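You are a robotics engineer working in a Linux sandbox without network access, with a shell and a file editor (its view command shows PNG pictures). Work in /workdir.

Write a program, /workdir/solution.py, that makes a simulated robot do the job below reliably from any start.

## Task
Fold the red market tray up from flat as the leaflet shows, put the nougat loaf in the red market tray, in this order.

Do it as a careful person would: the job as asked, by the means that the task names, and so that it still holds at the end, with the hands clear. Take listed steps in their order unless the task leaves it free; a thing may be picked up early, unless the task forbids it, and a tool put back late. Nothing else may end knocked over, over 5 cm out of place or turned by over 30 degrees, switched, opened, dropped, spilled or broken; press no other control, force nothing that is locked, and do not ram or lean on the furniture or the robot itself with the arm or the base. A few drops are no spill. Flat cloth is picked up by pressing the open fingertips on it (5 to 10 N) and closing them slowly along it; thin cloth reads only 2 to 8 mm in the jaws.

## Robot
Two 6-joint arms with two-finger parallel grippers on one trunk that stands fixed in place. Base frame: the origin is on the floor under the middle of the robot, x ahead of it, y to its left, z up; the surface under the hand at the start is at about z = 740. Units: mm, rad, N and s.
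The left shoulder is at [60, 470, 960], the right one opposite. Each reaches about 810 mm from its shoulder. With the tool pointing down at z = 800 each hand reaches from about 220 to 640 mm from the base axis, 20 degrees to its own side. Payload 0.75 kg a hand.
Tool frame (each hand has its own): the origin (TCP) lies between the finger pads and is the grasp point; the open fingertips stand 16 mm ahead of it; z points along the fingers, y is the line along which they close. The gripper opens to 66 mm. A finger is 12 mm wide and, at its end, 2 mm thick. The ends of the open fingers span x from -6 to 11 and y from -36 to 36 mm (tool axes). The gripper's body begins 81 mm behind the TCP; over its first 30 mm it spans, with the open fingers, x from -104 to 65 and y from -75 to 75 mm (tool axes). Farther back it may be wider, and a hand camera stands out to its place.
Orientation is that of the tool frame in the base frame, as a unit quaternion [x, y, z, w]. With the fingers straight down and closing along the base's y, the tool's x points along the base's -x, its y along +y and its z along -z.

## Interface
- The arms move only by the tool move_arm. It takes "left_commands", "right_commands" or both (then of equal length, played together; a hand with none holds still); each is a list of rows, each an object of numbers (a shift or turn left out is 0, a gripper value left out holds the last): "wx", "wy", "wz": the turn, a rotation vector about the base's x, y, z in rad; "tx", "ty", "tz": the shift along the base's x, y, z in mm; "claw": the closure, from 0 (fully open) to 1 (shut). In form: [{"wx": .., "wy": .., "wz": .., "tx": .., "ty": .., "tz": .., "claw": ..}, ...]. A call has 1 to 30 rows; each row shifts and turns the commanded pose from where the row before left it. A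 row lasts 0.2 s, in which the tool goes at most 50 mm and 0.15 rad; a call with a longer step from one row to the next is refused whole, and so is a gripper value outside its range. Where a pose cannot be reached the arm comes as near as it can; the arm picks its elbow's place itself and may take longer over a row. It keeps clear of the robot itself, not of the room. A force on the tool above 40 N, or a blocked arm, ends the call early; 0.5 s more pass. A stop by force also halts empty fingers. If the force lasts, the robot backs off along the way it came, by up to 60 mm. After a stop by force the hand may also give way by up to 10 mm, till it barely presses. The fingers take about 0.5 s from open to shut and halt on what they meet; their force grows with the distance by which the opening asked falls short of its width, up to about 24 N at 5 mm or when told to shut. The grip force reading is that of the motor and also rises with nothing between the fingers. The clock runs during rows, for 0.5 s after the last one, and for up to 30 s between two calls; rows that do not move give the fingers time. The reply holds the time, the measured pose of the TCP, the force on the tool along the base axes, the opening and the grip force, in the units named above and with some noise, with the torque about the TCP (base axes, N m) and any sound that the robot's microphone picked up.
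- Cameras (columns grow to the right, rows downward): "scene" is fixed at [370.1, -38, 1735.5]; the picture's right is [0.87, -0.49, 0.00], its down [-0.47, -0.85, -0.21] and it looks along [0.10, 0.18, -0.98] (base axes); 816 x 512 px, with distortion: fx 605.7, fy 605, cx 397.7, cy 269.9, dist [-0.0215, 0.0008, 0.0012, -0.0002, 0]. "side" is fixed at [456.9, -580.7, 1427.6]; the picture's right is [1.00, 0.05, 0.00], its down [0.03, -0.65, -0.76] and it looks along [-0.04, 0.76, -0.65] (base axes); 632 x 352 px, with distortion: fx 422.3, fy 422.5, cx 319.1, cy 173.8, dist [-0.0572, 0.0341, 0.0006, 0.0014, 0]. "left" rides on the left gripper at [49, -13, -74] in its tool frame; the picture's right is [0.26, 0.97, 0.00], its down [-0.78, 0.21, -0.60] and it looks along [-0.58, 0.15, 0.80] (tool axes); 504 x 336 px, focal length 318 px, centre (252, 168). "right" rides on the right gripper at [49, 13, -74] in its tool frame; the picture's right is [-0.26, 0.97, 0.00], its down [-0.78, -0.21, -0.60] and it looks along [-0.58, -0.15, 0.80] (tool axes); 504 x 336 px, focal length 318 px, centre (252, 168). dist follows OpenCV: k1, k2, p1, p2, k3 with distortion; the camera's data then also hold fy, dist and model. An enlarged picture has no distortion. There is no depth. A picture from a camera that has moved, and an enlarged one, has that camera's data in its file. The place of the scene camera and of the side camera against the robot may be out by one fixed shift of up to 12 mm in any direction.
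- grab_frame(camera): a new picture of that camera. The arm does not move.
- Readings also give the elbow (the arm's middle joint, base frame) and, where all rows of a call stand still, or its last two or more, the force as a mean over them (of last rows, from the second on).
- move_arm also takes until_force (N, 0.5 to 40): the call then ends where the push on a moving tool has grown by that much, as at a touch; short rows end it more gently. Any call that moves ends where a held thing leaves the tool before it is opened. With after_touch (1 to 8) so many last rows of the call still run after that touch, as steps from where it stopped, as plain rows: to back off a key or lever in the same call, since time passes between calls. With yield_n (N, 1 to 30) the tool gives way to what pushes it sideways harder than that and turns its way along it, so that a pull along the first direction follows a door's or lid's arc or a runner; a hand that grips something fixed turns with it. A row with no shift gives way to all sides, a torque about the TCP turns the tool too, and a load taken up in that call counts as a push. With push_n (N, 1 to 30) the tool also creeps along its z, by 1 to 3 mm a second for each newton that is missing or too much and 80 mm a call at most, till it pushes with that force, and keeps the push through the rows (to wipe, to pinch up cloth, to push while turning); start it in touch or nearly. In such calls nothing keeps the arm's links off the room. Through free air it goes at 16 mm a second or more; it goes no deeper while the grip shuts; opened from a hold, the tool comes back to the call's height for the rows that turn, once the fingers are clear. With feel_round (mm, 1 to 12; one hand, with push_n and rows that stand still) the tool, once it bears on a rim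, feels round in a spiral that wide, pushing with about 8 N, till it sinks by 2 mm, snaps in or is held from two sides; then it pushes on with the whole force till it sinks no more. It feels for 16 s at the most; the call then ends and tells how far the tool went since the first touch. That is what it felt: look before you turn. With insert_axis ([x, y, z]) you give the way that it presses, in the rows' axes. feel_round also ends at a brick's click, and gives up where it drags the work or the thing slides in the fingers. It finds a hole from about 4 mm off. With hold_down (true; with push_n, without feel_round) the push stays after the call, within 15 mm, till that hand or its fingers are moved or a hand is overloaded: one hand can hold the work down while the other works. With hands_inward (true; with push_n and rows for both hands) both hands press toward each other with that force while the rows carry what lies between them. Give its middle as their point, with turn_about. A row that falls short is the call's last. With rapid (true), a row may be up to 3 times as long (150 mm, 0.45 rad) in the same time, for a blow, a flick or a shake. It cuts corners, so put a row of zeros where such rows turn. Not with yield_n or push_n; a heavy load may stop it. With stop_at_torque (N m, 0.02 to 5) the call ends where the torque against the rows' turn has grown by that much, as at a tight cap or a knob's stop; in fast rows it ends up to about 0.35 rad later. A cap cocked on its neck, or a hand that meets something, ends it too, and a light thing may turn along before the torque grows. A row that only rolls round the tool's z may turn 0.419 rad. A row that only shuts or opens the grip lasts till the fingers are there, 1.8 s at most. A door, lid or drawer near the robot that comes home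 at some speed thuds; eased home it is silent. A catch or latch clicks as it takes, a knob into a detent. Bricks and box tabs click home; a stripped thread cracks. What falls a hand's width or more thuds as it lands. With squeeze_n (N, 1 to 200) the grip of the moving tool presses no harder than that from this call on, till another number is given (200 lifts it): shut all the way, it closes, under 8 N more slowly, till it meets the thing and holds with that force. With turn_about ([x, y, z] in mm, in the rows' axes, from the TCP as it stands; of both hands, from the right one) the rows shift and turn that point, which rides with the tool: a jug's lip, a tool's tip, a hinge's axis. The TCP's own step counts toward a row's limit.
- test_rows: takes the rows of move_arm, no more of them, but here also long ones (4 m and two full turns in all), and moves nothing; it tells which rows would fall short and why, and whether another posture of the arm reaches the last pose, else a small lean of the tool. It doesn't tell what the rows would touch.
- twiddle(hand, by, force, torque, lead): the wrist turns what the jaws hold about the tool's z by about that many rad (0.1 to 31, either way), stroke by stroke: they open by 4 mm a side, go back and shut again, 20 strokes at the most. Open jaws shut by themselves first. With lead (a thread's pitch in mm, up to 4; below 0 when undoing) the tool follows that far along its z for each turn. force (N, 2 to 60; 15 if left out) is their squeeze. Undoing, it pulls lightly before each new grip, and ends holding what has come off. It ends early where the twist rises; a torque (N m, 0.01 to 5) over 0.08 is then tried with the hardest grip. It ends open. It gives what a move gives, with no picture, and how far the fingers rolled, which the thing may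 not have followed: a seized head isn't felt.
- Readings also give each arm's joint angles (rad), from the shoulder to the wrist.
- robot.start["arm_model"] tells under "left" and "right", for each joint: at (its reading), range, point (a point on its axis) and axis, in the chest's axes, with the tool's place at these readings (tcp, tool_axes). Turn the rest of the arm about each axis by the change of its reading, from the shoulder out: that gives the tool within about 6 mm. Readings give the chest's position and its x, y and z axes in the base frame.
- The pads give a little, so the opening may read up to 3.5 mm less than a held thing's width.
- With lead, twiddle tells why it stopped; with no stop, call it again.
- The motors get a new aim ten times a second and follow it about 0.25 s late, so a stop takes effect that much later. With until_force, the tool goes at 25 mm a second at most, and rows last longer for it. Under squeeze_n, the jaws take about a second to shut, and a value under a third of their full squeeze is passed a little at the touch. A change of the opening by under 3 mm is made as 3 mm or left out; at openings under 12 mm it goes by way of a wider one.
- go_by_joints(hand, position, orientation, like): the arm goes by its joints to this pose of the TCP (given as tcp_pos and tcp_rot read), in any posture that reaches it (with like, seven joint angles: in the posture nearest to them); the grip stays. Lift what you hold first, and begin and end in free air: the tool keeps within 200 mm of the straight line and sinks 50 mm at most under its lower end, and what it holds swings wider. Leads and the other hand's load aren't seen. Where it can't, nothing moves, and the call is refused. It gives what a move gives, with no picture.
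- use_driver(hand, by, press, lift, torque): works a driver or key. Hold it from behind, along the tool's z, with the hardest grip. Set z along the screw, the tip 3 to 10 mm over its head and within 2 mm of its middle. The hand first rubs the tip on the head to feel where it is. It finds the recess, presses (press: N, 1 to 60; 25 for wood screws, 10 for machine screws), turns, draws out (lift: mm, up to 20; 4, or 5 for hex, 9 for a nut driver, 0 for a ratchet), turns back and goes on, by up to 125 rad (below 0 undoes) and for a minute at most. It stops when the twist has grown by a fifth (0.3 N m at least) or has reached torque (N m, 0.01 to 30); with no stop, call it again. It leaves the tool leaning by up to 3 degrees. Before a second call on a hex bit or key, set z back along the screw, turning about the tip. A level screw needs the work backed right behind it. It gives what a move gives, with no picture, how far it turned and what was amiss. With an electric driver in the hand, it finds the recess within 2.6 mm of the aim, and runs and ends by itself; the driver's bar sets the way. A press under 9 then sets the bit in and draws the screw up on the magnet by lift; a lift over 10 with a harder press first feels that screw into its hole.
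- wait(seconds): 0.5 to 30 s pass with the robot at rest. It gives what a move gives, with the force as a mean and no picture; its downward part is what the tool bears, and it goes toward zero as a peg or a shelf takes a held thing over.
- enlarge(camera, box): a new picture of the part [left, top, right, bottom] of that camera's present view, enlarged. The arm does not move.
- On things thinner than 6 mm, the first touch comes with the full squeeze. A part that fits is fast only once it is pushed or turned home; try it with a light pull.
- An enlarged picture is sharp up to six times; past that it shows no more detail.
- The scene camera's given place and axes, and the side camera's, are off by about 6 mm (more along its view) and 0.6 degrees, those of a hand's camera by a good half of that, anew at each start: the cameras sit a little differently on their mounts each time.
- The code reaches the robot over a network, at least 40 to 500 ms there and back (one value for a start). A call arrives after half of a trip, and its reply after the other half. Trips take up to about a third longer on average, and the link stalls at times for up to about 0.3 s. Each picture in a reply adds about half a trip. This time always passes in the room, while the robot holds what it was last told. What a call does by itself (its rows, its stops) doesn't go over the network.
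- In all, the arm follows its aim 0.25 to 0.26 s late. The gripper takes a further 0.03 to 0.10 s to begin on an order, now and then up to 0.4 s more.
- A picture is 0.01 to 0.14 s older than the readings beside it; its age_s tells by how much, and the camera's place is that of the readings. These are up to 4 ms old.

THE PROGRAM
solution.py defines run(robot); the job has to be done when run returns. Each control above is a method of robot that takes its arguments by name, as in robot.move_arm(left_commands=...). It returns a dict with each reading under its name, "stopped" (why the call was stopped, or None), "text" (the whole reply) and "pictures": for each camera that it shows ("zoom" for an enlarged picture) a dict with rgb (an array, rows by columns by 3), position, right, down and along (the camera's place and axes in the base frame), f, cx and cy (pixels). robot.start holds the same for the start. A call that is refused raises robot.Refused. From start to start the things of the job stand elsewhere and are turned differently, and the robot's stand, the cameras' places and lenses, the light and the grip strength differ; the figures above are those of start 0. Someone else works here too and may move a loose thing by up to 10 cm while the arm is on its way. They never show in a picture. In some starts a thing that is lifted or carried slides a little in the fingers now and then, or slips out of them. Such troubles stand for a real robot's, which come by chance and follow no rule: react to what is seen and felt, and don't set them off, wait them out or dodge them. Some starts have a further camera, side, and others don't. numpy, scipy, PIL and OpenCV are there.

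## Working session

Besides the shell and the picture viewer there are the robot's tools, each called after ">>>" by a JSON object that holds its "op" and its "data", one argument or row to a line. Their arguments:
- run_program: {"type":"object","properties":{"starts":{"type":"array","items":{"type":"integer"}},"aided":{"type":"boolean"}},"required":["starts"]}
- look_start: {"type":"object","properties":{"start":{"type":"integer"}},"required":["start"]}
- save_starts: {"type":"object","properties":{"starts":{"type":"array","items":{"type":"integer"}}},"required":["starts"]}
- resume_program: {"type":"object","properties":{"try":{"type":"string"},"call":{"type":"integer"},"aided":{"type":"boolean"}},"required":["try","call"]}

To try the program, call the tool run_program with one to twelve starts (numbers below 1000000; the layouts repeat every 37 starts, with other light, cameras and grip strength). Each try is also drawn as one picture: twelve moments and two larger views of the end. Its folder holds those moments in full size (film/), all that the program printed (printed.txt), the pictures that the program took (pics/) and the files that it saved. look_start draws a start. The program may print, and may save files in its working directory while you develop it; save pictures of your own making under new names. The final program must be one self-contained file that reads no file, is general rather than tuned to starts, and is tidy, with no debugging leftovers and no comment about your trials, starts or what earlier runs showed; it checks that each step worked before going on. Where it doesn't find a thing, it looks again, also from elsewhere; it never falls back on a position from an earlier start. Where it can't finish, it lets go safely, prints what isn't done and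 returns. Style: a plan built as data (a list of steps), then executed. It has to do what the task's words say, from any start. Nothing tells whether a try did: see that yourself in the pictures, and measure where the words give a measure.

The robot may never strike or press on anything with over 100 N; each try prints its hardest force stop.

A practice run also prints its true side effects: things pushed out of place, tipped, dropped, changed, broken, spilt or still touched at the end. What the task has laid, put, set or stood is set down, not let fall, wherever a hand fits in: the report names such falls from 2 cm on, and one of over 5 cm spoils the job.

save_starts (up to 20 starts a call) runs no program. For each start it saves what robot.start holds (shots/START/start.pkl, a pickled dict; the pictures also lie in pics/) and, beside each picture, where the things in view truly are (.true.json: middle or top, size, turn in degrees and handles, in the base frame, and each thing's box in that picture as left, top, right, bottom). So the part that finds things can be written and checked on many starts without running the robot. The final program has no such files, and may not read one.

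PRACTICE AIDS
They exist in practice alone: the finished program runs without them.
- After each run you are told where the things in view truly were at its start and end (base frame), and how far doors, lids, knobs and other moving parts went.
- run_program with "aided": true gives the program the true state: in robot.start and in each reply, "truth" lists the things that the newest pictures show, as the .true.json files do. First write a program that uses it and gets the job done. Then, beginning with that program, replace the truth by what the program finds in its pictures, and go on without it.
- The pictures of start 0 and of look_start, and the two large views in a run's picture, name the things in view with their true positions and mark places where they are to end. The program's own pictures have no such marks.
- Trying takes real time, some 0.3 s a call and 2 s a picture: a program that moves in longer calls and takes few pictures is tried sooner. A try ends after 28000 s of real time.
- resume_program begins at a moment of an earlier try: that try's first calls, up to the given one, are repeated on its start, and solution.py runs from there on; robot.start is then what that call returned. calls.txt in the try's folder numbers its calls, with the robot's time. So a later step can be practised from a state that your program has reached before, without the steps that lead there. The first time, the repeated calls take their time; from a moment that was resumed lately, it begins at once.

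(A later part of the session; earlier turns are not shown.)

```bash
cd /workdir && cat src/c_room.py src/d_plans.py
```

```text
# ---------------------------------------------------------------- the room

PLATFORM_FRONT, PLATFORM_TOP, PLATFORM_UNDERSIDE = 190.0, 835.0, 772.0      # of the robot's own platform
LOAF = vec(144, 54, 34)
LOAF_CORNERS = LOAF * [(0.5, 0.5, 1), (-0.5, 0.5, 1), (-0.5, -0.5, 1), (0.5, -0.5, 1)]
LOAF_GROUND = np.arange(250, 720, 6), np.arange(-480, 250, 6), np.arange(0, 180, 5)         # where it may lie
LOAF_CONTRAST = 0.13
LOAF_SQUEEZE = 6.0
LEAFLET_HALF_WIDTH, LEAFLET_HEIGHT, LEAFLET_LEAN = 210.0, 265.0, 30.0
# The two dark red drawings on the leaflet: to the right of and up from the middle of its foot.
DRAWINGS = ([(50, 33), (188, 33), (188, 113), (50, 113)],
            [(-3, 31), (37, 54), (38, 82), (-54, 124), (-96, 103), (-95, 76)])


class Room:
    """What the hands and the tray have to keep clear of. Places are (x, y, yaw)."""

    def __init__(self):
        self.near_edge = PLATFORM_FRONT
        self.leaflet = None         # the middle of its foot; its x points to the back
        self.loaf = None

    def clearance(self, points):
        """About how far each point is from the nearest obstacle."""
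        flat = np.float32(points).reshape(-1, 3).T

        def seen_from(place):
            pose = np.float32(inverse(on_table(place)))
            return pose[:3, :3] @ flat + pose[:3, 3:]

        gaps = np.maximum(flat[0] - PLATFORM_FRONT, np.maximum(flat[2] - PLATFORM_TOP, PLATFORM_UNDERSIDE - flat[2]))
        if self.leaflet is not None:
            back, along, up = seen_from(self.leaflet)
            beside = np.maximum(np.abs(along) - LEAFLET_HALF_WIDTH, up - LEAFLET_HEIGHT)
            gaps = np.minimum(gaps, np.maximum(up * sin(LEAFLET_LEAN) - back * cos(LEAFLET_LEAN), beside))
        if self.loaf is not None:
            x, y, up = np.abs(seen_from(self.loaf))
            gaps = np.minimum(gaps, np.maximum(np.maximum(x - LOAF[0] / 2, y - LOAF[1] / 2), up - LOAF[2]))
        return gaps.reshape(points.shape[:-1])


def edge_pairs(corners, gap, count):
    """For each edge of an anticlockwise polygon, points just inside it and just outside it."""
    corners = np.array(corners, float)
    edges = np.roll(corners, -1, axis=0) - corners
    outward = edges[:, ::-1] * (1, -1) / np.linalg.norm(edges, axis=1)[:, None]
    points = corners[:, None] + edges[:, None] * np.linspace(0.1, 0.9, count)[:, None]
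    return np.array([points - gap * outward[:, None], points + gap * outward[:, None]])


def best_place(view, image, pairs, score, axes):
    """Of a grid of places, the one at which the image steps down best across a thing's edges."""
    places = grid(*axes).reshape(-1, 3)
    scores = []
    for some in np.array_split(places, len(places) // 5000 + 1):
        pixels = view.project(carry(on_table(some), pairs.reshape(-1, 3))).astype(np.float32)
        values = cv2.remap(image, pixels, None, cv2.INTER_LINEAR, borderValue=np.nan)
        scores.append(score(*np.moveaxis(values.reshape(-1, *pairs.shape[:-1]), 1, 0)))
    scores = np.concatenate(scores)
    return places[scores.argmax()], scores.max()


def mean_seen(values, axis):
    """The mean of the values that lie within the picture."""
    return np.nansum(values, axis) / np.maximum(np.isfinite(values).sum(axis), 1)


def around(place, span, step):
    return [np.arange(-span, span + step / 2, step) + value for value in place]


def find_leaflet(view, tray):
    """The leaflet's place, by its two dark drawings, and how well they show (up to 1)."""
    blank = cv2.dilate(tray.silhouette(view.project, view.card.shape), np.ones((7, 7)))
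    image = cv2.blur(np.float32(view.card & (blank == 0)), (3, 3))

    def pairs(gap):
        right, up = np.moveaxis(np.concatenate([edge_pairs(corners, gap, 3) for corners in DRAWINGS], axis=1), -1, 0)
        return np.stack([up * sin(LEAFLET_LEAN), -right, up * cos(LEAFLET_LEAN)], axis=-1)

    def score(inside, outside):
        return np.nan_to_num(inside - outside).mean(axis=(1, 2))

    axes = np.arange(400, 900, 10), np.arange(-250, 550, 10), np.arange(-30, 31, 6)
    place, quality = best_place(view, image, pairs(9), score, axes)
    return best_place(view, image, pairs(2.5), score, around(place, 9, 1))[0], quality


def find_near_edge(view):
    """The table's edge on the robot's side: where the picture turns dark going towards the robot."""
    xs = np.arange(400, PLATFORM_FRONT, -4)
    pixels = view.project(grid(xs, np.arange(-200, 400, 10), [TABLE])[:, :, 0])
    dark = view.sample(np.float32((view.light < 0.55) & (view.rgb[..., 0] < 0.7 * view.table)), pixels)
    shares = np.nansum(dark, axis=1) / np.maximum(np.isfinite(dark).sum(axis=1), 1)
    beyond = np.flatnonzero(np.convolve(shares > 0.6, np.ones(4), "valid") == 4)
    return float(xs[beyond[0]]) if len(beyond) else PLATFORM_FRONT


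def find_loaf(view, axes, share=0.7):
    """The loaf's place on a grid, by its pale top, and the contrast of its edges; such a share of them must show."""
    image = cv2.GaussianBlur(np.minimum(view.rgb[..., 0], 1.15 * view.rgb[..., 1]) / view.table, (3, 3), 0.6)

    def pairs(gap):
        flat = edge_pairs(LOAF_CORNERS[:, :2], gap, 5)
        return np.concatenate([flat, np.full(flat.shape[:-1] + (1,), LOAF[2])], axis=-1)

    def score(inside, outside):
        steps = np.minimum(np.fmin.reduce(inside, axis=(1, 2), keepdims=True) - outside, 0.25)
        seen = np.isfinite(steps)
        weakest = np.where(seen.any(axis=2), mean_seen(steps, 2), 1).min(axis=1)
        return (mean_seen(steps, (1, 2)) + weakest) / 2 * (seen.mean(axis=(1, 2)) >= share)

    def sharpness(inside, outside):
        return mean_seen(np.minimum(inside - outside, 0.25), (1, 2))

    place, contrast = best_place(view, image, pairs(6), score, axes)
    place = best_place(view, image, pairs(3), sharpness, around(place, 6, 1))[0]
    return best_place(view, image, pairs(1.5), sharpness, around(place, 2, 0.5))[0], contrast


# ---------------------------------------------------------------- ways to move the hands

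# One way to do a thing: what the skill needs to know, the telling poses of the fingertips and
# states of the tray by which it is rated, and what counts against it beyond these.
Option = namedtuple("Option", "choice poses trays handicap", defaults=((), 0.0))
Bite = namedtuple("Bite", "opening entry touch shut out")

RUN_UP = 40.0           # the fingers go straight in from this far back
WALL_LIMIT = 131.0      # as far as the creases round the floor go
DROOP = 20.0            # the slope at which a flat end is gripped while the tray is lifted
EAR_TUCK = 148.0        # from where an ear springs back to square


def springs_back_to(angle):
    """Where a crease comes to rest after it has been folded to an angle."""
    return 0.66 * (angle - 14)


def run_up(pose):
    return pose @ shift(0, 0, -RUN_UP)


def on_panel(crease, angle, out, pitch, flip):
    """Fingertips so far out from a crease, with the jaws parallel to its panel folded to the angle."""
    return crease @ rot_x(90 - angle) @ shift(0, 0, out) @ rot_y(pitch) @ flip


def bite_of(crease, rest, angle, pitch, flip, least=8):
    """How to grip a flap that rests at one angle with jaws that stand at a steeper one.

    The lower finger goes in clear of the flap's edge, moves up to it and stays there while the
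    jaws shut; the fingertips then hold the flap so far out from its crease."""
    gap, slope = HEIGHT * sin(angle - rest), np.tan(np.radians(angle - rest))
    lowest = 1 + 8 * sin(abs(pitch))

    def out_for(lower_finger):
        return max((lowest - lower_finger * cos(angle)) / sin(angle), least + lowest)

    def tips(lower_finger, opening):
        return (crease @ rot_x(90 - angle) @ shift(0, lower_finger + opening / 2, out_for(lower_finger))
                @ rot_y(pitch) @ flip)

    depth = HEIGHT * cos(angle - rest) - out_for(-gap)
    opening = depth * slope + 22
    return Bite(opening, tips(-gap - 10, opening), tips(-gap - 1, opening), tips(-gap - 1, depth * slope + 4),
                HEIGHT - depth / cos(angle - rest) + 1)


def edged(tray, across, turned=0.0):
    """The tray, turned and moved along its own y."""
    return tray.moved([*carry(tray.pose @ rot_z(turned), vec(0, across, 0))[:2], tray.place[2] + turned])


def pinch_options(tray, ear):
    """One fingertip on the card beside the ear's crease, the other at the ear's edge."""
    level = tray.crease(ear, 68 * ear[2]) @ shift(0, OPEN / 2 - 53, -1)
    for flip in FLIPS:
        yield Option((level, flip), [level @ flip, level @ rot_x(-45) @ flip], [tray])


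def lift_options(tray, ear):
    """Grip an ear that stands up a little, turn the blank by it if that helps, and raise its wall."""
    _, end, side = ear
    angle, shares = np.clip(tray[ear] + 26, 50, 75), np.r_[0, np.linspace(0, 1, 13), 0.8, 0.58]
    for turned, away in product((0, -35, 35), (0, 45)):
        trays = [edged(tray, away * side * share * (i < 14), turned * (i > 0)).folded({("wall", side): 64 * share})
                 for i, share in enumerate(shares)]
        creases = [state.crease(ear, 70 * side) for state in trays]
        for flip, pitch in product(FLIPS, side * end * vec(5, 15, 25, 35)):
            bite = bite_of(creases[0], tray[ear], angle, pitch, flip)
            path = [on_panel(crease, angle - 5 * share, bite.out, pitch, flip) for crease, share in zip(creases, shares)]
            yield Option((bite, path, trays[-1].place), [run_up(bite.entry), bite.entry, *path[1:14:4]],
                         [tray, trays[1], trays[13]], abs(turned) / 250 + away / 900)


def bend_options(tray, wall):
    """Grip a long wall that stands up a little and fold it as far as it goes."""
    rest = tray[wall]
    angle = max(rest, np.clip(rest + 27, 55, 75))
    angles = np.r_[np.linspace(angle, WALL_LIMIT, 12), springs_back_to(WALL_LIMIT) + 5]
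    facing = tray["wall", -wall[1]] > 45        # the gripper's rail then has to pass over the other wall
    for away, along in product((0, 45), (0, 55, -55)):
        trays = [edged(tray, away * wall[1] * min(1, i / 9)).folded({wall: a}) for i, a in enumerate(angles)]
        creases = [state.crease(wall, along) for state in trays]
        for flip, pitch in product(FLIPS, (0, 10, -10) if facing else (0, 25, -25)):
            bite = bite_of(creases[0], rest, angle, pitch, flip, 24 if facing or rest > 45 else 14)
            path = [on_panel(crease, a, bite.out, pitch, flip) for crease, a in zip(creases, angles)]
            yield Option((bite, path, trays[-1].place), [run_up(bite.entry), bite.entry, path[5], path[8], path[11]],
                         [tray, trays[-1]], away / 900 + abs(along) / 1000 + facing * abs(pitch) / 100)


def hold_options(tray, end):
    """Grip the near wall, leaning away from the end that is worked on."""
    wall = "wall", 1
    crease = tray.crease(wall, -45 * end)
    for pitch in (25, 35):
        grips = [on_panel(crease, angle, 22, pitch * end, FLIPS[end < 0]) for angle in (max(tray[wall], 84), 91)]
        yield Option(grips, [run_up(grips[0]), *grips], [tray])


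def tuck_options(tray, ear):
    """Grip an ear of a standing wall from above and turn it in."""
    _, end, side = ear
    wall = "wall", side
    states = [(tray[wall], tray[ear]), *((86, a) for a in np.linspace(tray[ear], EAR_TUCK, 18)),
              (82, springs_back_to(EAR_TUCK) + 4)]
    creases = [tray.folded({wall: angle}).crease(ear, 70 * side) for angle, _ in states]
    for flip in FLIPS:
        path = [on_panel(crease, angle, 33, 90 * side * end, flip) for crease, (_, angle) in zip(creases, states)]
        yield Option(path, [run_up(path[0]), *path[::3]], [tray])


def behind(crease, angle, out, slope, opening, flip):
    """One fingertip on the back of a panel that is folded to the angle; the fingers stand at that slope."""
    return Way(crease @ rot_x(90 - angle) @ shift(0, -1, out) @ rot_x(angle - slope) @ shift(0, opening / 2, 0) @ flip,
               opening=opening)


def crease_options(tray, end):
    """Scoop an end up, clamp the inner wall and the narrow top as one, fold them up and then push them right over."""
    outer, top, inner = ((name, end) for name in ("outer", "top", "inner"))
    flat = tray.folded({outer: 0, top: 0, inner: 0})
    for flip in FLIPS:
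        scoop = [behind(flat.crease(outer), angle, out, 48, opening, flip)
                 for angle, out, opening in ((1.5, 85, 32), (47, 78, 32), (47, 70, 16), (47, HEIGHT - 1, 16))]
        fold = [on_panel(flat.folded({outer: raised}).crease(top), folded, -1, 0, flip)
                for raised, folded in ((47, 0), (42, 15), (35, 35), (20, 70), (10, 90), (7, 65))]
        push = [behind(flat.crease(top), angle, out, slope, 22, flip)
                for angle, out, slope in ((55, 12, 70), (58, 38, 65), (85, 35, 80), (110, 31, 95), (130, 27, 105),
                                          (145, 24, 110), (156, 22, 110), (125, 28, 100), (88, 36, 88))]
        yield Option((scoop, fold, push), [run_up(scoop[0].pose), scoop[0].pose, *fold[:5:2], push[6].pose], [tray])


def roll_options(tray, end):
    """Push the outer wall up with one finger, then roll the inner wall over and down with the other."""
    outer, inner = ("outer", end), ("inner", end)
    upright = tray.folded({outer: 90, ("top", end): 90})
    for flip in FLIPS:
        ways = [behind(tray.crease(outer), angle, 38, 45, OPEN, flip)
                for angle in (np.clip(tray[outer] - 14, 3, 25), 40, 60, 70, 80, 90)]
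        for angle, out, slope in ((69, 26, 45), (95, 26, 55), (115, 28, 68), (135, 33, 82), (148, 40, 90), (155, 47, 90)):
            touch = upright.crease(inner) @ rot_x(180 - angle) @ shift(0, -1, out)
            opening = (carry(inverse(tray.crease(outer)), touch[:3, 3])[1] + 1.5) / sin(slope)
            ways.append(Way(touch @ rot_x(angle + 90 - slope) @ shift(0, -opening / 2, 0) @ flip, opening=opening))
        shut = tray.crease(outer) @ shift(0, 2, 4) @ flip
        yield Option((ways, shut), [run_up(ways[0].pose), *(way.pose for way in ways[::3]), shut], [tray])


def square_options(tray, wall):
    """Grip a long wall of the closed tray and set it upright."""
    for flip, pitch in product(FLIPS, (0, 25, -25)):
        poses = [on_panel(tray.crease(wall), angle, 22, pitch, flip) for angle in (tray[wall], 93)]
        yield Option(poses, [run_up(poses[0]), *poses])


def route_to(start, goal):
    """Closely spaced places on the straight way from one place to another."""
    change = np.subtract(goal, start)
    return np.linspace(start, goal, int(max(np.linalg.norm(change[:2]) / 15, abs(change[2]) / 6)) + 2)


def along_route(grips, route):
    """Options for taking a thing along a route by one of these grips, which are given in its frame."""
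    for grip in grips:
        path = on_table(route) @ grip
        yield Option(path, [run_up(path[0]), *path[::len(path) // 5 + 1], path[-1]])


def floor_grips():
    """Open fingertips on the middle of the tray's floor."""
    return [shift(0, 0, 1 + 7 * sin(lean)) @ rot_z(heading) @ rot_y(-lean) @ DOWN
            for lean in (0, 15, 28) for heading in range(0, 360, 30)]


def wall_grips(tray):
    """Jaws on a long wall that stands up."""
    return [inverse(tray.pose) @ on_panel(tray.crease(wall), tray[wall], 22, pitch, flip)
            for wall in WALLS if tray[wall] > 60 for pitch in (0, 22, -22) for flip in FLIPS]


def loaf_grips():
    """Jaws on the long sides of the loaf, at its middle."""
    return [shift(0, 0, 5 + 7 * sin(abs(pitch))) @ rot_y(pitch) @ flip for pitch in (0, 15, -15, 28, -28, 38, -38) for flip in FLIPS]
```

```bash
cd /workdir && cat src/e_job.py src/f_plan.py
```

```text
# ---------------------------------------------------------------- the job

def downward(newtons):
    return vec(0, 0, -newtons)


class Scene:
    """The robot, and what it has seen of the tray and the room."""

    def __init__(self, robot):
        self.rig = Rig(robot)
        self.room = self.rig.room
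        self.left, self.right = self.rig.left, self.rig.right
        self.tray = Tray([400, 100, 90] + [0] * len(CREASES))
        self.misfit = np.inf

    def arm_at(self, end):
        """The tray lies across the table with its end 1 on the left and its side 1 near the robot."""
        return self.left if end == 1 else self.right

    def park(self, *arms):
        self.rig.travel({arm: shift(300, 430 * arm.side, 945) @ DOWN for arm in arms}, OPEN, squeeze_n=200)

    def survey(self):
        """Find the flat blank, the leaflet, the table's edge and the loaf in the whole scene."""
        view = self.rig.scene_view()
        blank, cover = search_tray(view, self.tray, np.arange(0, 180, 4))
        if cover < 0.5:
            raise Failed("the blank is not to be seen")
        self.tray = fit_outline([view], blank, np.r_[10, 10, 4, np.zeros(len(CREASES))], (0, 0), (8, 5, 3, 3)).tray
        leaflet, quality = find_leaflet(view, self.tray)
        self.room.leaflet = leaflet if quality > 0.4 else None
        self.room.near_edge = find_near_edge(view)
        loaf, contrast = find_loaf(view, LOAF_GROUND)
        self.room.loaf = loaf if contrast > LOAF_CONTRAST else None

    def viewpoints(self, arm, centre, distances):
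        """Easy poses of the fingertips from which the hand's camera looks at a place, and from how far."""
        yaw, roll, pitch, distance = grid(np.radians(np.arange(0, 360, 15)), *[np.radians(vec(0, 15, -15, 30, -30))] * 2,
                                          distances).reshape(-1, 4).T
        tools = np.tile(np.eye(4), (len(yaw), 1, 1))
        tools[:, :3, :3] = spun(yaw, 2) @ spun(roll, 0) @ spun(pitch, 1) @ DOWN[:3, :3]
        target = carry(arm.mount, distance[:, None] * vec(0, -0.13, 1))
        tools[:, :3, 3] = centre - np.einsum("nij,nj->ni", tools[:, :3, :3], target)
        tips = tools @ shift(*TIP)
        easy = ((tools @ arm.mount)[:, 2, 2] < -0.6) & (tips[:, 2, 3] > TABLE + 65) & (arm.strain(tips[:, None], self.room) < 1)
        return tips[easy], distance[easy]

    def varied_viewpoints(self, arm, count=6):
        """Views of the blank from close by, in postures that differ as much as they can."""
        tips, distance = self.viewpoints(arm, self.tray.pose[:3, 3], np.arange(290, 500, 40))
        angles = arm.posture(tips @ shift(*-TIP))
        chosen, apart = [], np.linalg.norm(angles - angles.mean(axis=0), axis=1)
        for _ in range(count):
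            chosen.append((apart / distance ** 2).argmax())
            apart = np.linalg.norm(angles[:, None] - angles[chosen], axis=2).min(axis=1)
        return tips[sorted(chosen, key=lambda i: angles[i, 5])]

    def calibrate(self):
        """Learn from the flat blank what the joint readings and the cameras' places are off by."""
        sights = []
        for arm in (self.left, self.right):
            for tips in self.varied_viewpoints(arm):
                self.rig.travel({arm: tips})
                sights.append(sight_of(arm, self.rig.hand_view(arm), self.tray))
            self.park(arm)
        mounts = {arm: arm.mount for arm in (self.left, self.right)}
        places, self.misfit = calibrate([self.left, self.right], mounts, [(self.tray, [s for s in sights if s])])
        self.tray = self.tray.moved(places[0])
        self.park(self.left, self.right)
        view = self.rig.scene_view(self.tray.pose[:3, 3], 230)
        self.rig.scene_error += fit_outline([view], self.tray, 0, (10, 0.01), (60, 40, 20, 12, 8, 5, 3)).cameras[0]

    def get_ready(self):
        self.park(self.left, self.right)
        self.survey()
        self.calibrate()
        self.survey()
        if self.room.loaf is None:
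            self.locate_loaf()

    def watch(self, arm, centre, distance=400, slope=50):
        """Take a picture of a place with a hand's camera, from the side of that hand."""
        options = []
        for heading, lean in product((-90, -70, -50), (slope - 28, slope - 38)):
            tool = rot_z(heading * arm.side) @ rot_y(-lean) @ DOWN
            tool[:3, 3] = centre - carry(tool @ arm.mount, vec(0, -0.15, 1) * distance)
            options.append(Option(tool @ shift(*TIP), [tool @ shift(*TIP)]))
        self.rig.travel({arm: self.easiest(arm, options)}, OPEN, squeeze_n=200)
        return self.rig.hand_view(arm)

    def look(self, arm, *creases):
        """See where the tray is now and how it is folded; these creases have been worked on."""
        centre = self.tray.pose[:3, 3]
        views = [self.watch(arm, centre), self.rig.scene_view(centre, 250)]
        self.tray = read_tray(views, self.tray, creases)

    def rate(self, arm, options, motions):
        """For each option and each motion of the tray, how awkward that would be: up to 1 will do."""
        crowding = {id(tray): tray for option in options for tray in option.trays}
        crowding = {key: self.crowding(tray, motions) for key, tray in crowding.items()}
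        return np.array([np.max([arm.strain(motions[:, None] @ option.poses, self.room),
                                 *(crowding[id(tray)] for tray in option.trays)], axis=0) + option.handicap
                         for option in options])

    def crowding(self, tray, motions):
        return (50 - self.room.clearance(carry(motions, tray.rim()[0][::6, 1])).min(axis=1)) / 40

    def easiest(self, arm, options):
        """The choice of the first option that is easy enough, else that of the easiest."""
        options = list(options)
        return options[np.maximum(self.rate(arm, options, np.eye(4)[None])[:, 0], 0.75).argmin()].choice

    def handier(self, options):
        return min((self.left, self.right), key=lambda arm: self.rate(arm, options, np.eye(4)[None]).min())

    def stations(self):
        """A grid of places to which the tray might be moved; only a standing wall lets it be turned."""
        yaws = (80, 90, 100) if wall_grips(self.tray) else self.tray.place[2:]
        return grid(np.arange(self.room.near_edge + 90, 480, 14), np.arange(-50, 330, 35), yaws)

    def strain_at(self, places, needs):
        """How awkward it would be with the tray at each of these places to meet all needs (arm, options)."""
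        motions = on_table(places.reshape(-1, 3)) @ inverse(self.tray.pose)
        strains = [self.rate(arm, list(options), motions).min(axis=0) for arm, options in needs]
        return np.max(strains, axis=0).reshape(places.shape[:-1])

    def best_station(self, needs, later):
        """Where the tray had best be for the needs, and if possible for later ones; and the strain there."""
        places, here = self.stations(), self.tray.place
        halfway = on_table((places + here).reshape(-1, 3) / 2) @ inverse(self.tray.pose)
        strains = np.maximum(self.strain_at(places, needs), self.crowding(self.tray, halfway).reshape(places.shape[:-1]))
        cost = (np.maximum(strains, 0.8) + maximum_filter(strains, (3, 1, 1)) / 3
                + np.linalg.norm((places - here)[..., :2], axis=-1) / 2000 + np.abs(places[..., 2] - 90) / 200)
        if later:
            cost += np.minimum(self.strain_at(places, later), 1.2) / 2
        return places.reshape(-1, 3)[cost.argmin()], strains.flat[cost.argmin()]


class Hands(Scene):
    """Single moves of the hands."""

    def approach(self, arm, pose, opening, squeeze=200):
        """Travel to a place behind the pose, along the fingers, and go in."""
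        self.rig.travel({arm: self.rig.aloft(run_up(pose))}, opening, squeeze_n=squeeze)
        self.rig.move({arm: [Way(run_up(pose))]}, free=True)
        self.rig.move({arm: [Way(pose)]}, step=12)

    def shut(self, arm, *poses):
        """Go through the poses and shut the jaws at the last; tells whether they hold card."""
        self.rig.move({arm: [*map(Way, poses), Way(poses[-1], opening=0)]}, rest=3)
        return arm.opening > 0.4

    def release(self, arm, pose, opening):
        """Go to the pose, open the jaws there and draw the fingers off."""
        self.rig.move({arm: [Way(pose), Way(pose), Way(pose, opening=opening), Way(pose),
                             Way(pose @ shift(0, 0, -RUN_UP - 10))]})

    def let_up(self, arm, opening=None):
        """Take the load off the fingertips where they are, then lift them."""
        tips, arm.aim = arm.tips, arm.tool
        self.rig.move({arm: [Way(tips), Way(shift(0, 0, 3) @ tips, opening=opening), Way(shift(0, 0, 12) @ tips),
                             Way(shift(0, 0, 70) @ tips)]})

    def drag(self, arm, path):
        """Press the fingertips on the blank and pull it along."""
        self.approach(arm, path[0], 56)
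        pull = path[-1, :3, 3] - path[0, :3, 3]
        force = downward(9) + 2.5 * pull / (np.linalg.norm(pull) + 2)
        self.rig.move({arm: [Way(path[0], downward(9))] + [Way(pose, force) for pose in path[1:]]}, rest=2)
        aim = path[-1]
        for _ in range(3):
            miss = difference(path[-1], arm.tips) * (1, 1, 0, 0, 0, 1)
            if np.linalg.norm(miss[:2]) > 4 or abs(miss[5]) > 0.04:
                aim = displaced(aim, miss)
                self.rig.move({arm: [Way(aim, force)]}, step=10, rest=1)
        self.let_up(arm)

    def slide(self, arm, path):
        """Take the tray by a long wall and slide it along."""
        self.approach(arm, path[0], 30)
        if self.shut(arm, path[0]):
            self.rig.move({arm: [Way(shift(0, 0, 1) @ pose) for pose in path]})
            self.release(arm, path[-1], 30)
        else:
            self.release(arm, path[0], 30)

    def move_tray(self, goal):
        grips = wall_grips(self.tray)
        options = list(along_route(grips or floor_grips(), route_to(self.tray.place, goal)))
        arm = self.handier(options)
        (self.slide if grips else self.drag)(arm, self.easiest(arm, options))
        self.tray = self.tray.moved(goal)
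        self.look(arm)

    def make_room(self, list_needs, now=None):
        """Move the tray till so many of the needs, which are listed anew for each place of it, can be met."""
        for _ in range(4):
            needs = list_needs()
            here = self.strain_at(self.tray.place, needs[:now])
            if here < 0.97 and self.tray.place[0] > self.room.near_edge + 75:
                return
            goal, there = self.best_station(needs[:now], needs[now or len(needs):])
            if here < there + 0.08 and self.tray.place[0] > self.room.near_edge + 75:
                return
            self.move_tray(goal)


class Job(Hands):
    """The steps of the job."""

    def pinch_ear(self, arm, ear, press=13):
        """Start a flat ear: one fingertip holds the card down, the other lifts the ear's edge."""
        level, flip = self.easiest(arm, pinch_options(self.tray, ear))
        force = downward(press)
        self.approach(arm, shift(0, 0, 10) @ level @ rot_x(3) @ flip, OPEN)
        self.rig.move({arm: [Way(level @ rot_x(3) @ flip, force * share) for share in (0, 0, 0.3, 0.6, 1)]}, step=3)
        for roll in np.arange(2.3, -1, -0.35):
            tips = level @ rot_x(roll)
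            self.rig.move({arm: [Way(tips @ flip, force)]})
            if arm.moment @ level[:3, 0] > -0.01 * press:
                break
        self.rig.move({arm: [Way(tips @ flip, force, 44)]}, rest=5, squeeze_n=7)
        pivot = tips @ shift(0, arm.opening / 2, 0)
        self.rig.move({arm: [Way(pivot @ rot_x(-tilt) @ flip, force) for tilt in np.arange(0, 46, 2.5)]},
                      point=TIP + vec(0, flip[1, 1] * arm.opening / 2, 0))
        self.let_up(arm, OPEN)
        self.tray[ear] = 22

    def seize(self, arm, bite):
        self.approach(arm, bite.entry, bite.opening)
        return self.shut(arm, bite.touch, bite.touch, bite.shut)

    def lift_wall(self, arm, ear):
        bite, path, place = self.easiest(arm, lift_options(self.tray, ear))
        if not self.seize(arm, bite):
            return self.release(arm, bite.shut, 30)
        self.rig.move({arm: [Way(pose) for pose in path[:-2]]}, rest=12)
        self.rig.move({arm: [Way(path[-2])]}, step=15)
        self.release(arm, path[-1], 36)
        self.tray = self.tray.moved(place).folded({("wall", ear[2]): 30})

    def bend_wall(self, arm, wall):
        bite, path, place = self.easiest(arm, bend_options(self.tray, wall))
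        if not self.seize(arm, bite):
            return self.release(arm, bite.shut, 30)
        self.rig.move({arm: [Way(pose) for pose in path[:-1]]}, rest=1)
        self.rig.wait(5)
        self.release(arm, path[-1], 30)
        self.tray = self.tray.moved(place).folded({wall: 72})

    def wall_needs(self, ear):
        """What is left to do to raise the wall of this ear."""
        tray, wall, needs = self.tray, ("wall", ear[2]), []
        if tray[wall] < 18:
            if tray[ear] < 13:
                needs.append(pinch_options(tray, ear))
                tray = tray.folded({ear: 24})
            needs.append(lift_options(tray, ear))
            tray = tray.folded({wall: 30})
        return [(self.left, list(options)) for options in (*needs, bend_options(tray, wall))]

    def walls_up(self):
        return sum(self.tray[wall] > 71 for wall in WALLS)

    def next_ear(self):
        """The ear by which to go on: the one furthest along, or else the first that is easy, the far wall first."""
        ears = [("ear", end, side) for side in (-1, 1) for end in (1, -1) if self.tray["wall", side] <= 71]
        needs = {ear: self.wall_needs(ear) for ear in ears}
        strains = {}
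        for ear in ears:
            if len(needs[ear]) < 3:
                strains[ear] = len(needs[ear]) - 9
        for ear in ears:
            if min(strains.values(), default=9) > 0.95:
                strains[ear] = max(self.strain_at(self.stations(), [need]).min() for need in needs[ear])
        return min(strains, key=strains.get)

    def raise_wall(self):
        """Do the next thing towards a long wall: start an ear, lift the wall by it, or fold the wall."""
        ear = self.next_ear()
        wall, left_to_do = ("wall", ear[2]), len(self.wall_needs(ear))
        self.make_room(lambda: self.wall_needs(ear), 1)
        if left_to_do == 3:
            self.pinch_ear(self.left, ear)
        elif left_to_do == 2:
            self.lift_wall(self.left, ear)
        else:
            self.bend_wall(self.left, wall)
        self.look(self.left, wall, ("ear", 1, ear[2]), ("ear", -1, ear[2]))

    def end_needs(self, end):
        """All that is still to be done at an end."""
        worker, tray = self.arm_at(end), self.tray
        work = [*(tuck_options(tray, ear) for ear in self.loose_ears(end)), crease_options(tray, end),
                roll_options(tray.folded({("outer", end): 21}), end)]
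        return [(self.arm_at(-end), list(hold_options(tray, end))), *((worker, list(options)) for options in work)]

    def hold(self, end):
        """Grip the near wall with the hand from the other end; gives that grip, and the one that sets it upright."""
        self.make_room(lambda: self.end_needs(end))
        holder = self.arm_at(-end)
        grips = self.easiest(holder, hold_options(self.tray, end))
        self.approach(holder, grips[0], 30)
        if not self.shut(holder, grips[0]):
            self.release(holder, grips[0], 30)
            self.look(holder, *WALLS)
            raise Missed("the near wall")
        self.rig.move({holder: [Way(grips[0], downward(5))]})
        self.tray["wall", 1] = max(self.tray["wall", 1], 84)
        self.look(self.arm_at(end))
        return grips

    def let_go(self, holder, grip):
        self.release(holder, grip, 26)
        self.look(holder, *WALLS)

    def loose_ears(self, end):
        return [ear for ear in (("ear", end, 1), ("ear", end, -1)) if self.tray[ear] < 70]

    def tuck_ears(self, end):
        arm, (grip, _) = self.arm_at(end), self.hold(end)
        for ear in self.loose_ears(end):
            path = self.easiest(arm, tuck_options(self.tray, ear))
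            self.approach(arm, path[0], 34)
            if self.shut(arm, path[0]):
                self.rig.move({arm: [Way(pose) for pose in path[1:-1]]})
                self.rig.wait(4)
                self.release(arm, path[-1], 20)
                self.tray[ear] = 85
            else:
                self.release(arm, path[0], 34)
            self.look(arm, ear)
        self.let_go(self.arm_at(-end), grip)

    def reach_under(self, end, grip, way):
        """Get a fingertip under an end that lies flat, while the holder lifts the tray."""
        holder = self.arm_at(-end)
        self.rig.move({holder: [Way(grip), Way(shift(0, 0, 30) @ grip)]}, step=10)
        self.approach(self.arm_at(end), way.pose, way.opening)
        self.rig.move({holder: [Way(shift(0, 0, 15) @ grip), Way(grip), Way(grip, downward(5))]}, rest=2)

    def crease_end(self, end, grip):
        """Fold the crease between the outer wall and the top so far that it stays square."""
        arm = self.arm_at(end)
        scoop, fold, push = self.easiest(arm, crease_options(self.tray, end))
        self.reach_under(end, grip, scoop[0])
        self.rig.follow(arm, scoop[1:])
        if not self.shut(arm, fold[0]):
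            return self.release(arm, fold[0], 30)
        self.rig.move({arm: [Way(pose) for pose in fold[1:]]}, step=8, rest=1)
        for way in push[:-2]:
            self.rig.move({arm: [way]}, step=8)
        self.rig.wait(4)
        self.rig.move({arm: push[-2:] + [Way(run_up(push[-1].pose))]}, step=15)
        self.tray = self.tray.folded({("outer", end): 5, ("top", end): 88, ("inner", end): 0})

    def roll_end(self, end, grip, upright):
        arm, holder = self.arm_at(end), self.arm_at(-end)
        ways, shut = self.easiest(arm, roll_options(self.tray, end))
        if self.tray["outer", end] < 18:
            self.reach_under(end, grip, ways[0])
        else:
            self.approach(arm, ways[0].pose, OPEN)
        self.rig.follow(arm, ways[1:3])
        self.rig.move({holder: [Way(upright, downward(5))]}, rest=2)
        self.rig.follow(arm, ways[3:])
        for squeeze in (200, 200, 5, 5, 5, 5):
            self.rig.move({arm: [Way(shut, opening=0)]}, step=4, rest=8, squeeze_n=squeeze)
            self.rig.move({arm: [Way(shut, opening=14)]}, rest=4)
        self.release(arm, shut, 20)
        self.tray = self.tray.folded({("outer", end): 89, ("top", end): 86, ("inner", end): 94, ("wall", 1): 89,
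                                      ("wall", -1): 84, ("ear", end, 1): 90, ("ear", end, -1): 90})

    def close_end(self, end):
        arm, (grip, upright) = self.arm_at(end), self.hold(end)
        flap = [(name, end) for name in ("outer", "top", "inner")]
        if self.tray["top", end] < 60:
            self.crease_end(end, grip)
            self.look(arm, *flap)
        if self.tray["top", end] >= 60:
            self.roll_end(end, grip, upright)
            self.look(arm, *flap, *WALLS)
            grip = upright
        self.let_go(self.arm_at(-end), grip)

    def end_closed(self, end):
        return self.tray["outer", end] > 80 and self.tray["top", end] + self.tray["inner", end] > 170

    def locate_loaf(self):
        """Find the loaf in the scene, else from the hand, and then see it from close by."""
        arm = self.right
        place, contrast = find_loaf(self.rig.scene_view(), LOAF_GROUND)
        for x, y in ((470, -250), (470, -80), (400, 100)):
            if contrast < LOAF_CONTRAST:
                place, contrast = find_loaf(self.watch(arm, vec(x, y, TABLE), 400, 35), LOAF_GROUND)
        if contrast < LOAF_CONTRAST:
            raise Failed("the loaf is not to be seen")
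        self.room.loaf = place

    def grip_loaf(self, goal):
        """Take a last look at the loaf from just above it, come down and shut the jaws gently.

        Gives where it was, turned as near to the goal as its symmetry allows, and the grip in its frame."""
        arm, place, self.room.loaf = self.right, self.room.loaf, None
        place[2] = goal[2] + wrap(place[2] - goal[2], 180)
        grip = inverse(on_table(place)) @ self.easiest(arm, along_route(loaf_grips(), route_to(place, goal)))[0]
        hover = grip @ shift(0, 0, (LOAF[2] + 16 - grip[2, 3]) / grip[2, 2])
        self.rig.travel({arm: on_table(place) @ hover}, OPEN)
        self.rig.move({arm: [Way(on_table(place) @ hover)]}, free=True)
        seen, contrast = find_loaf(self.rig.hand_view(arm), around(place, 12, 3), 0.45)
        if contrast < LOAF_CONTRAST or np.abs(seen - place).max() > 10:
            raise Missed("the loaf")
        pose = on_table(seen) @ grip
        self.rig.move({arm: [Way(on_table(seen) @ hover), Way(pose)]}, step=12)
        self.rig.move({arm: [Way(pose, opening=0)]}, rest=7, squeeze_n=LOAF_SQUEEZE)
        if not LOAF[1] - 13 < arm.opening < LOAF[1] + 3:
            self.release(arm, pose, OPEN)
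            raise Missed("the loaf")
        return seen, grip

    def loaf_aside(self):
        x, y, _ = carry(on_table(self.room.loaf), np.r_[LOAF_CORNERS, (LOAF_CORNERS + np.roll(LOAF_CORNERS, 1, 0)) / 2]).T
        return np.all((y < -222) | (y < -160) & (x > 530))

    def clear_loaf(self):
        """Slide the loaf to the right, out of the way of the tray."""
        arm, goal = self.right, vec(545, -262, 0)
        try:
            place, grip = self.grip_loaf(goal)
            path = on_table(route_to(place, goal)) @ grip
            self.rig.move({arm: [Way(pose, downward(-2)) for pose in path]}, rest=2)
            arm.aim = arm.tool
            self.release(arm, arm.tips, OPEN)
        finally:
            self.park(arm)
            self.locate_loaf()

    def square_walls(self):
        """Set the long walls upright; the ears in the closed ends hold them there."""
        for wall in WALLS:
            if self.tray[wall] < 86:
                options = list(square_options(self.tray, wall))
                arm = self.handier(options)
                grip, upright = self.easiest(arm, options)
                self.approach(arm, grip, 26)
                self.shut(arm, grip)
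                self.rig.move({arm: [Way(upright)]}, rest=6)
                self.release(arm, upright, 20)
                self.tray[wall] = 89
                self.look(arm, wall)

    def loaf_is_in(self):
        corners = carry(inverse(self.tray.pose) @ on_table(self.room.loaf), LOAF_CORNERS)
        return np.all(np.abs(corners[:, :2]) < (HALF_LENGTH - 3, HALF_WIDTH))

    def put_loaf(self):
        """Lift the loaf just over the walls and set it down on the tray's floor."""
        arm, weight, over = self.right, downward(-3.2), shift(0, 0, HEIGHT + 14)
        self.park(self.left, arm)
        self.locate_loaf()
        try:
            place, grip = self.grip_loaf(self.tray.place)
            self.rig.move({arm: [Way(over @ on_table(place) @ grip, weight)]}, step=15)
            self.rig.move({arm: [Way(over @ pose, weight) for pose in on_table(route_to(place, self.tray.place)) @ grip]},
                          free=True)
            goal = shift(0, 0, CARD) @ self.tray.pose @ grip
            self.rig.move({arm: [Way(shift(0, 0, 25) @ goal, weight)]}, step=12, free=True)
            self.rig.move({arm: [Way(goal, weight), Way(goal, downward(2))]}, step=6, rest=2)
            arm.aim = arm.tool
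            self.rig.move({arm: [Way(arm.tips), Way(arm.tips, opening=62), Way(arm.tips), Way(over @ arm.tips)]}, step=15)
        finally:
            self.park(arm)
            self.locate_loaf()


# ---------------------------------------------------------------- the plan

Step = namedtuple("Step", "name do done tries")

PLAN = [
    Step("find the blank and the loaf", Job.get_ready, lambda job: job.misfit < 3, 3),
    Step("move the loaf out of the way", Job.clear_loaf, Job.loaf_aside, 4),
    Step("raise the first long wall", Job.raise_wall, lambda job: job.walls_up() >= 1, 10),
    Step("raise the second long wall", Job.raise_wall, lambda job: job.walls_up() == 2, 10),
    Step("turn in the right ears", lambda job: job.tuck_ears(-1), lambda job: not job.loose_ears(-1), 3),
    Step("turn in the left ears", lambda job: job.tuck_ears(1), lambda job: not job.loose_ears(1), 3),
    Step("close the left end", lambda job: job.close_end(1), lambda job: job.end_closed(1), 4),
    Step("close the right end", lambda job: job.close_end(-1), lambda job: job.end_closed(-1), 4),
    Step("set the long walls upright", Job.square_walls, lambda job: min(job.tray[wall] for wall in WALLS) > 85, 2),
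    Step("put the loaf in the tray", Job.put_loaf, Job.loaf_is_in, 4),
]


def carry_out(job, step):
    for _ in range(step.tries):
        if step.done(job):
            return
        try:
            step.do(job)
        except Missed as missed:
            print(f"{step.name}: missed {missed}")
    if not step.done(job):
        raise Failed("it did not work")
```

```bash
cd /workdir && cat dev/dbg.py dev/mk.py dev/sub.py dev/base.py dev/C; ls dev runs | tr '\n' ' '; nproc
```

```text
import time,pickle,inspect,traceback
np.set_printoptions(precision=1, suppress=True, linewidth=200)
LOG=open('log.txt','w'); T0=time.time(); CHEAT=False
def log(*a): print(*a,file=LOG,flush=True)
def truth(job): return {t['name'].replace('red market tray','').strip():t for t in job.rig.reply.get('truth',[])}
def true_tray(job):
    T=truth(job)
    if '' not in T: return None
    t=T['']; y=job.tray.values[2]; y=y+wrap(t['yaw']-y,180); tr=Tray([*np.array([*t['centre'][:2],y])+getattr(job,'off',0)]+[0]*12); fl=1 if abs(wrap(y-t['yaw']))<90 else -1
    for k in CREASES: tr[k]=np.nan
    for n,x in T.items():
        if 'now' not in x: continue
        e=fl*(1 if 'right' in n else -1); s=fl*(-1 if 'front' in n else 1)
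        k=('ear',e,s) if 'ear' in n else ('outer',e) if 'outer' in n else ('top',e) if 'top' in n else ('inner',e) if 'inner' in n else ('wall',s)
        tr[k]=x['now']
    return tr
def nm(k): return k[0][0]+''.join('+-'[i<0] for i in k[1:])
def st(tr): return '@%.0f,%.0f/%.0f '%tuple(tr.values[:3])+' '.join('%s=%.0f'%(nm(k),tr[k]) for k in CREASES if abs(tr[k])>1.5)
def change(job):
    tr=true_tray(job)
    if tr is None: return ''
    old=getattr(job,'_old',Tray([0]*15)); out=[]
    if np.abs(tr.place-old.place).max()>1.5: out.append('@%.0f,%.0f/%.0f'%tuple(tr.place)); old.values[:3]=tr.place
    for k in CREASES:
        if abs(tr[k]-old[k])>1.5: out.append('%s=%.0f'%(nm(k),tr[k])); old[k]=tr[k]
    lo=truth(job).get('nougat loaf')
    if lo:
        p=np.array([*lo['centre'],lo['yaw']])
        if np.abs(p-getattr(job,'_lo',p*0)).max()>1.5: out.append('loaf%.0f,%.0f,%.0f/%.0f'%tuple(p)); job._lo=p
    job._old=old; tl=truth(job)['']['tilt']
    return ' '.join(out)+(' tilt%d'%tl if tl else '')
def side(job,rad=130,cam='side'):
    if cam not in job.rig.robot.start['pictures']: return
    c=job.rig.robot.start['pictures'][cam]; x,y,z=carry(inverse(camera_pose(c)),job.tray.pose[:3,3]+[0,0,30]); H,W=c['rgb'].shape[:2]; hh=min(rad*c['f']/z,H/2); hw=hh*W/H
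    u=np.clip(c['cx']+c['f']*x/z,hw,W-hw); v=np.clip(c['cy']+c['f']*y/z,hh,H-hh); job.rig.take(job.rig.robot.enlarge(camera=cam,box=[int(u-hw),int(v-hh),int(u+hw),int(v+hh)]))
def save(job,name):
    L=lambda v:None if v is None else np.asarray(v).tolist()
    s=dict(arms={a.name:{k:getattr(a,k).tolist() for k in('zero','slack','mount','command','aim')} for a in job.rig.arms.values()},scene=job.rig.scene_error.tolist(),tray=job.tray.values.tolist(),calls=job.rig.robot.n,
           room={k:L(v) for k,v in vars(job.room).items()},job={k:v for k,v in vars(job).items() if k in KEEP})
    open(name+'.state','w').write(repr(s)); log('## saved',name,'call',job.rig.robot.n,'real %.0f'%(time.time()-T0),'sim %.0f'%job.rig.robot.t)
KEEP=('misfit','closed','off','extra')
class Count:
    def __init__(s,r,n=0,start=None): s.r=r; s.n=n; s.t=0; s.start=start or r.start; s.Refused=r.Refused
    def __getattr__(s,k):
        def f(**kw):
            s.n+=1; r=getattr(s.r,k)(**kw); s.t=r.get('time',s.t)
            for l in r['text'].split('\n'):
                if l.strip() and not l.startswith(('time','left_','right_','chest','truth','stops so far','left joints allow','right joints allow')) and (k in('move_arm','wait') or 'heard' in l): log('   TEXT',s.n,l[:150])
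            return r
        return f
_move=Rig.move
def _logged(s,paths,*a,**k):
    ok=_move(s,paths,*a,**k); job=s.job
    names=[f.function for f in inspect.stack(0)[1:5] if f.function not in('<lambda>','carry_out','run')]
    I=inverse(job.tray.pose); out=''
    for arm in paths:
        e=difference(I@arm.tips,I@arm.aim@shift(*TIP))
        out+=' %s e%s r%s F%s w%.1f'%(arm.name[0],e[:3].round().astype(int).tolist(),np.degrees(e[3:]).round().astype(int).tolist(),(I[:3,:3]@arm.force).round().astype(int).tolist(),arm.opening)
    log('  ',s.robot.n,'<'.join(names[:2]),out.replace(', ',','),'|',change(job))
    return ok
Rig.move=_logged
_read=read_tray
def read_tray(views,expected,creases):
    job=JOB; tr=_read(views,expected,creases); t=true_tray(job)
    pickle.dump(dict(views=[(v.rgb.astype('u1'),v.pose,v.focal,v.centre) for v in views],expected=expected.values,creases=creases,truth=None if t is None else t.values),open('look%03d.pkl'%job.rig.robot.n,'wb'))
    log('LOOK',job.rig.robot.n,st(tr))
    if t is not None:
        d=Tray(np.nan_to_num(tr.values-t.values)); log('   off',d.place,' '.join('%s%+.0f'%(nm(k),d[k]) for k in CREASES if abs(d[k])>3))
        if CHEAT: tr=Tray(np.where(np.isnan(t.values),tr.values,t.values))
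    return tr
class Dev(Job):
    def easiest(s,arm,options):
        o=list(options); r=s.rate(arm,o,np.eye(4)[None])[:,0]; i=np.maximum(r,.75).argmin(); who=inspect.stack(0)[1].function
        if who!='watch' or r[i]>1: log(' *',who,arm.name,'option',i,'strain %.2f'%(r[i]-o[i].handicap))
        return o[i].choice
    def move_tray(s,goal): log(' * to',goal); super().move_tray(goal)
    def survey(s):
        super().survey(); t=true_tray(s); log('SURVEY',st(s.tray),t and s.tray.place-t.place,vars(s.room),'misfit',s.misfit); s.loafoff()
    off=[0,0,0]
    def loafoff(s):
        t=truth(s).get('nougat loaf')
        if t and s.room.loaf is not None: d=s.room.loaf-[*t['centre'][:2],t['yaw']]; d[2]=wrap(d[2],180); log('LOAF',s.room.loaf,'off',d,'z',t['centre'][2],'tilt',t['tilt'])
    def roll_end(s,end,grip,upright): s.extra=[grip.tolist(),upright.tolist()]; save(s,'roll%d'%s.rig.robot.n); super().roll_end(end,grip,upright)
    def locate_loaf(s): super().locate_loaf(); s.loafoff()
    def grip_loaf(s,grip): r=super().grip_loaf(grip); log('SEEN',r[0]); return r
def begin(robot):
    global JOB
    if STATE is None: job=Dev(Count(robot))
    else:
        import base64,zlib
        s0=pickle.loads(zlib.decompress(base64.b64decode(START0)))
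        for c in s0['pictures'].values(): c['rgb']=np.zeros(c['rgb'],'u1')
        job=Dev(Count(robot,STATE['calls'],s0))
        for a in job.rig.arms.values():
            for k,v in STATE['arms'][a.name].items(): setattr(a,k,np.array(v))
        for k,v in STATE['room'].items(): setattr(job.room,k,np.array(v) if isinstance(v,list) else v)
        vars(job).update(STATE['job'])
        job.rig.scene_error=np.array(STATE['scene']); job.tray=Tray(STATE['tray']); job.rig.take(robot.start)
    job.rig.job=JOB=job
    return job
def play(job,first=0,last=99):
    for i,step in list(enumerate(PLAN))[first:last+1]:
        log('#### STEP',i,step.name)
        try: carry_out(job,step)
        except Exception: log(traceback.format_exc()[-900:]); save(job,'fail'); print('FAILED',step.name); return
        if i==0 and true_tray(job) is not None: job.off=(job.tray.place-true_tray(job).place).tolist()
        save(job,'s%d'%i)
    print('finished',st(job.tray))
"""mk.py 'code of run' [RUN STATE]"""
import sys,glob,pickle,zlib,base64,re,os,numpy as np
open('/workdir/solution.py','w').write('def run(robot): pass\n')
os.chdir('/workdir'); src=''.join(open(f).read() for f in sorted(glob.glob('src/[a-y]_*.py')))+open('dev/dbg.py').read(); st='STATE=None\n'
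if len(sys.argv)>2:
    d=sorted(glob.glob('runs/'+sys.argv[2]+'*/'+sys.argv[3]+'.state'))[-1]; k=int(re.search(r'start(\d+)',d).group(1)); s0=pickle.load(open(f'shots/{k}/start.pkl','rb'))
    for c in s0['pictures'].values(): c['rgb']=c['rgb'].shape
    s=open(d).read(); st='inf=np.inf\nSTATE='+s+'\nSTART0='+repr(base64.b64encode(zlib.compress(pickle.dumps(s0))))+'\n'; print(d,eval(s,dict(inf=0,np=np))['calls'])
a=sys.argv[1]
body=open('dev/'+a+'.py').read() if os.path.exists('dev/'+a+'.py') else 'def run(robot):\n    global CHEAT\n    job=begin(robot); '+a+'\n'
out=src+st+body; compile(out,'s','exec'); open('solution.py','w').write(out)
def sub(f,a,b):
    f='/workdir/src/'+f if '/' not in f else f
    import glob; f=glob.glob(f+'*')[0]; s=open(f).read(); assert s.count(a)==1,(f,s.count(a),a); open(f,'w').write(s.replace(a,b))
def between(f,a,b,new):
    import glob; f=glob.glob('/workdir/src/'+f+'*')[0]; s=open(f).read(); i=s.index(a); j=s.index(b,i+1) if b else len(s); open(f,'w').write(s[:i]+new+s[j:])
import glob,pickle,os
os.chdir('/workdir')
exec(''.join(open(f).read() for f in sorted(glob.glob('src/[a-y]_*.py'))))
np.set_printoptions(precision=2, suppress=True, linewidth=200)
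def start(k): return pickle.load(open(f'shots/{k}/start.pkl','rb'))
import json
def things(k): return {t['name']:t for t in json.load(open(f'shots/{k}/pics/000_scene.true.json'))['things']}
def view0(k):
    c=start(k)['pictures']['scene']; K=np.array([[c['f'],0,c['cx']-.5],[0,c['fy'],c['cy']-.5],[0,0,1.]]); K2=K.copy(); K2[1,1]=c['f']
    return View(dict(c,rgb=cv2.undistort(np.ascontiguousarray(c['rgb']),K,np.array(c['dist']),None,K2)),camera_pose(c))
#!/bin/bash
# C RUN [pattern]: log without free travel lines
cd /workdir; d=$(ls -d runs/${1}*/ | tail -1); echo $d; grep -vE '^   [0-9]+ (travel|approach<[a-z_]+ )[^|]*\| *$' $d/log.txt | grep -v "stops so far" | grep -E "${2:-.}" | cut -c1-${3:-170}
dev: C L a.png an1.py an2.py b.png base.py dbg.py e1.py e10.py e11.py e12.py e13.py e14.py e15.py e16.py e17.py e18.py e19.py e2.py e20.py e21.py e22.py e23.py e24.py e25.py e26.py e27.py e28.py e29.py e3.py e30.py e31.py e32.py e33.py e34.py e35.py e36.py e4.py e5.py e6.py e7.py e8.py e9.py fit1.py fit2.py flap.py kin.py lib0.py lib1.py lib2.py mk.py mont.py pnp.py q1.py q10.py q11.py q12.py q2.py q3.py q4.py q5.py q6.py q7.py q8.py q9.py reach.py rect.py rooms.json s0.png s1.png s2.png sheet.py src_old sub.py t1.py t2.py t3.py t4.py top.py v1.py  runs: 003_start14 004_start0 005_start1 006_start1 007_start1 007_start21 008_start28 009_start25 010_start3 011_start3 012_start28 013_start28 014_start28 015_start1 016_start1 016_start9 017_start1 018_start1 019_start1 020_start1 021_start1 022_start1 023_start1 024_start1 025_start1 026_start1 027_start1 028_start1 029_start1 030_start1 031_start1 032_start1 033_start1 034_start1 035_start1 036_start1 037_start1 038_start1 039_start1 040_start1 041_start1 042_start1 043_start1 044_start1 045_start1 046_start1 047_start1 048_start1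 049_start1 050_start1 051_start0 052_start0 053_start0 054_start0 055_start0 056_start0 057_start0 058_start0 059_start0 060_start0 061_start0 062_start0 063_start0 063_start2 063_start4 063_start5 064_start2 064_start4 065_start4 066_start0 067_start0 2
```

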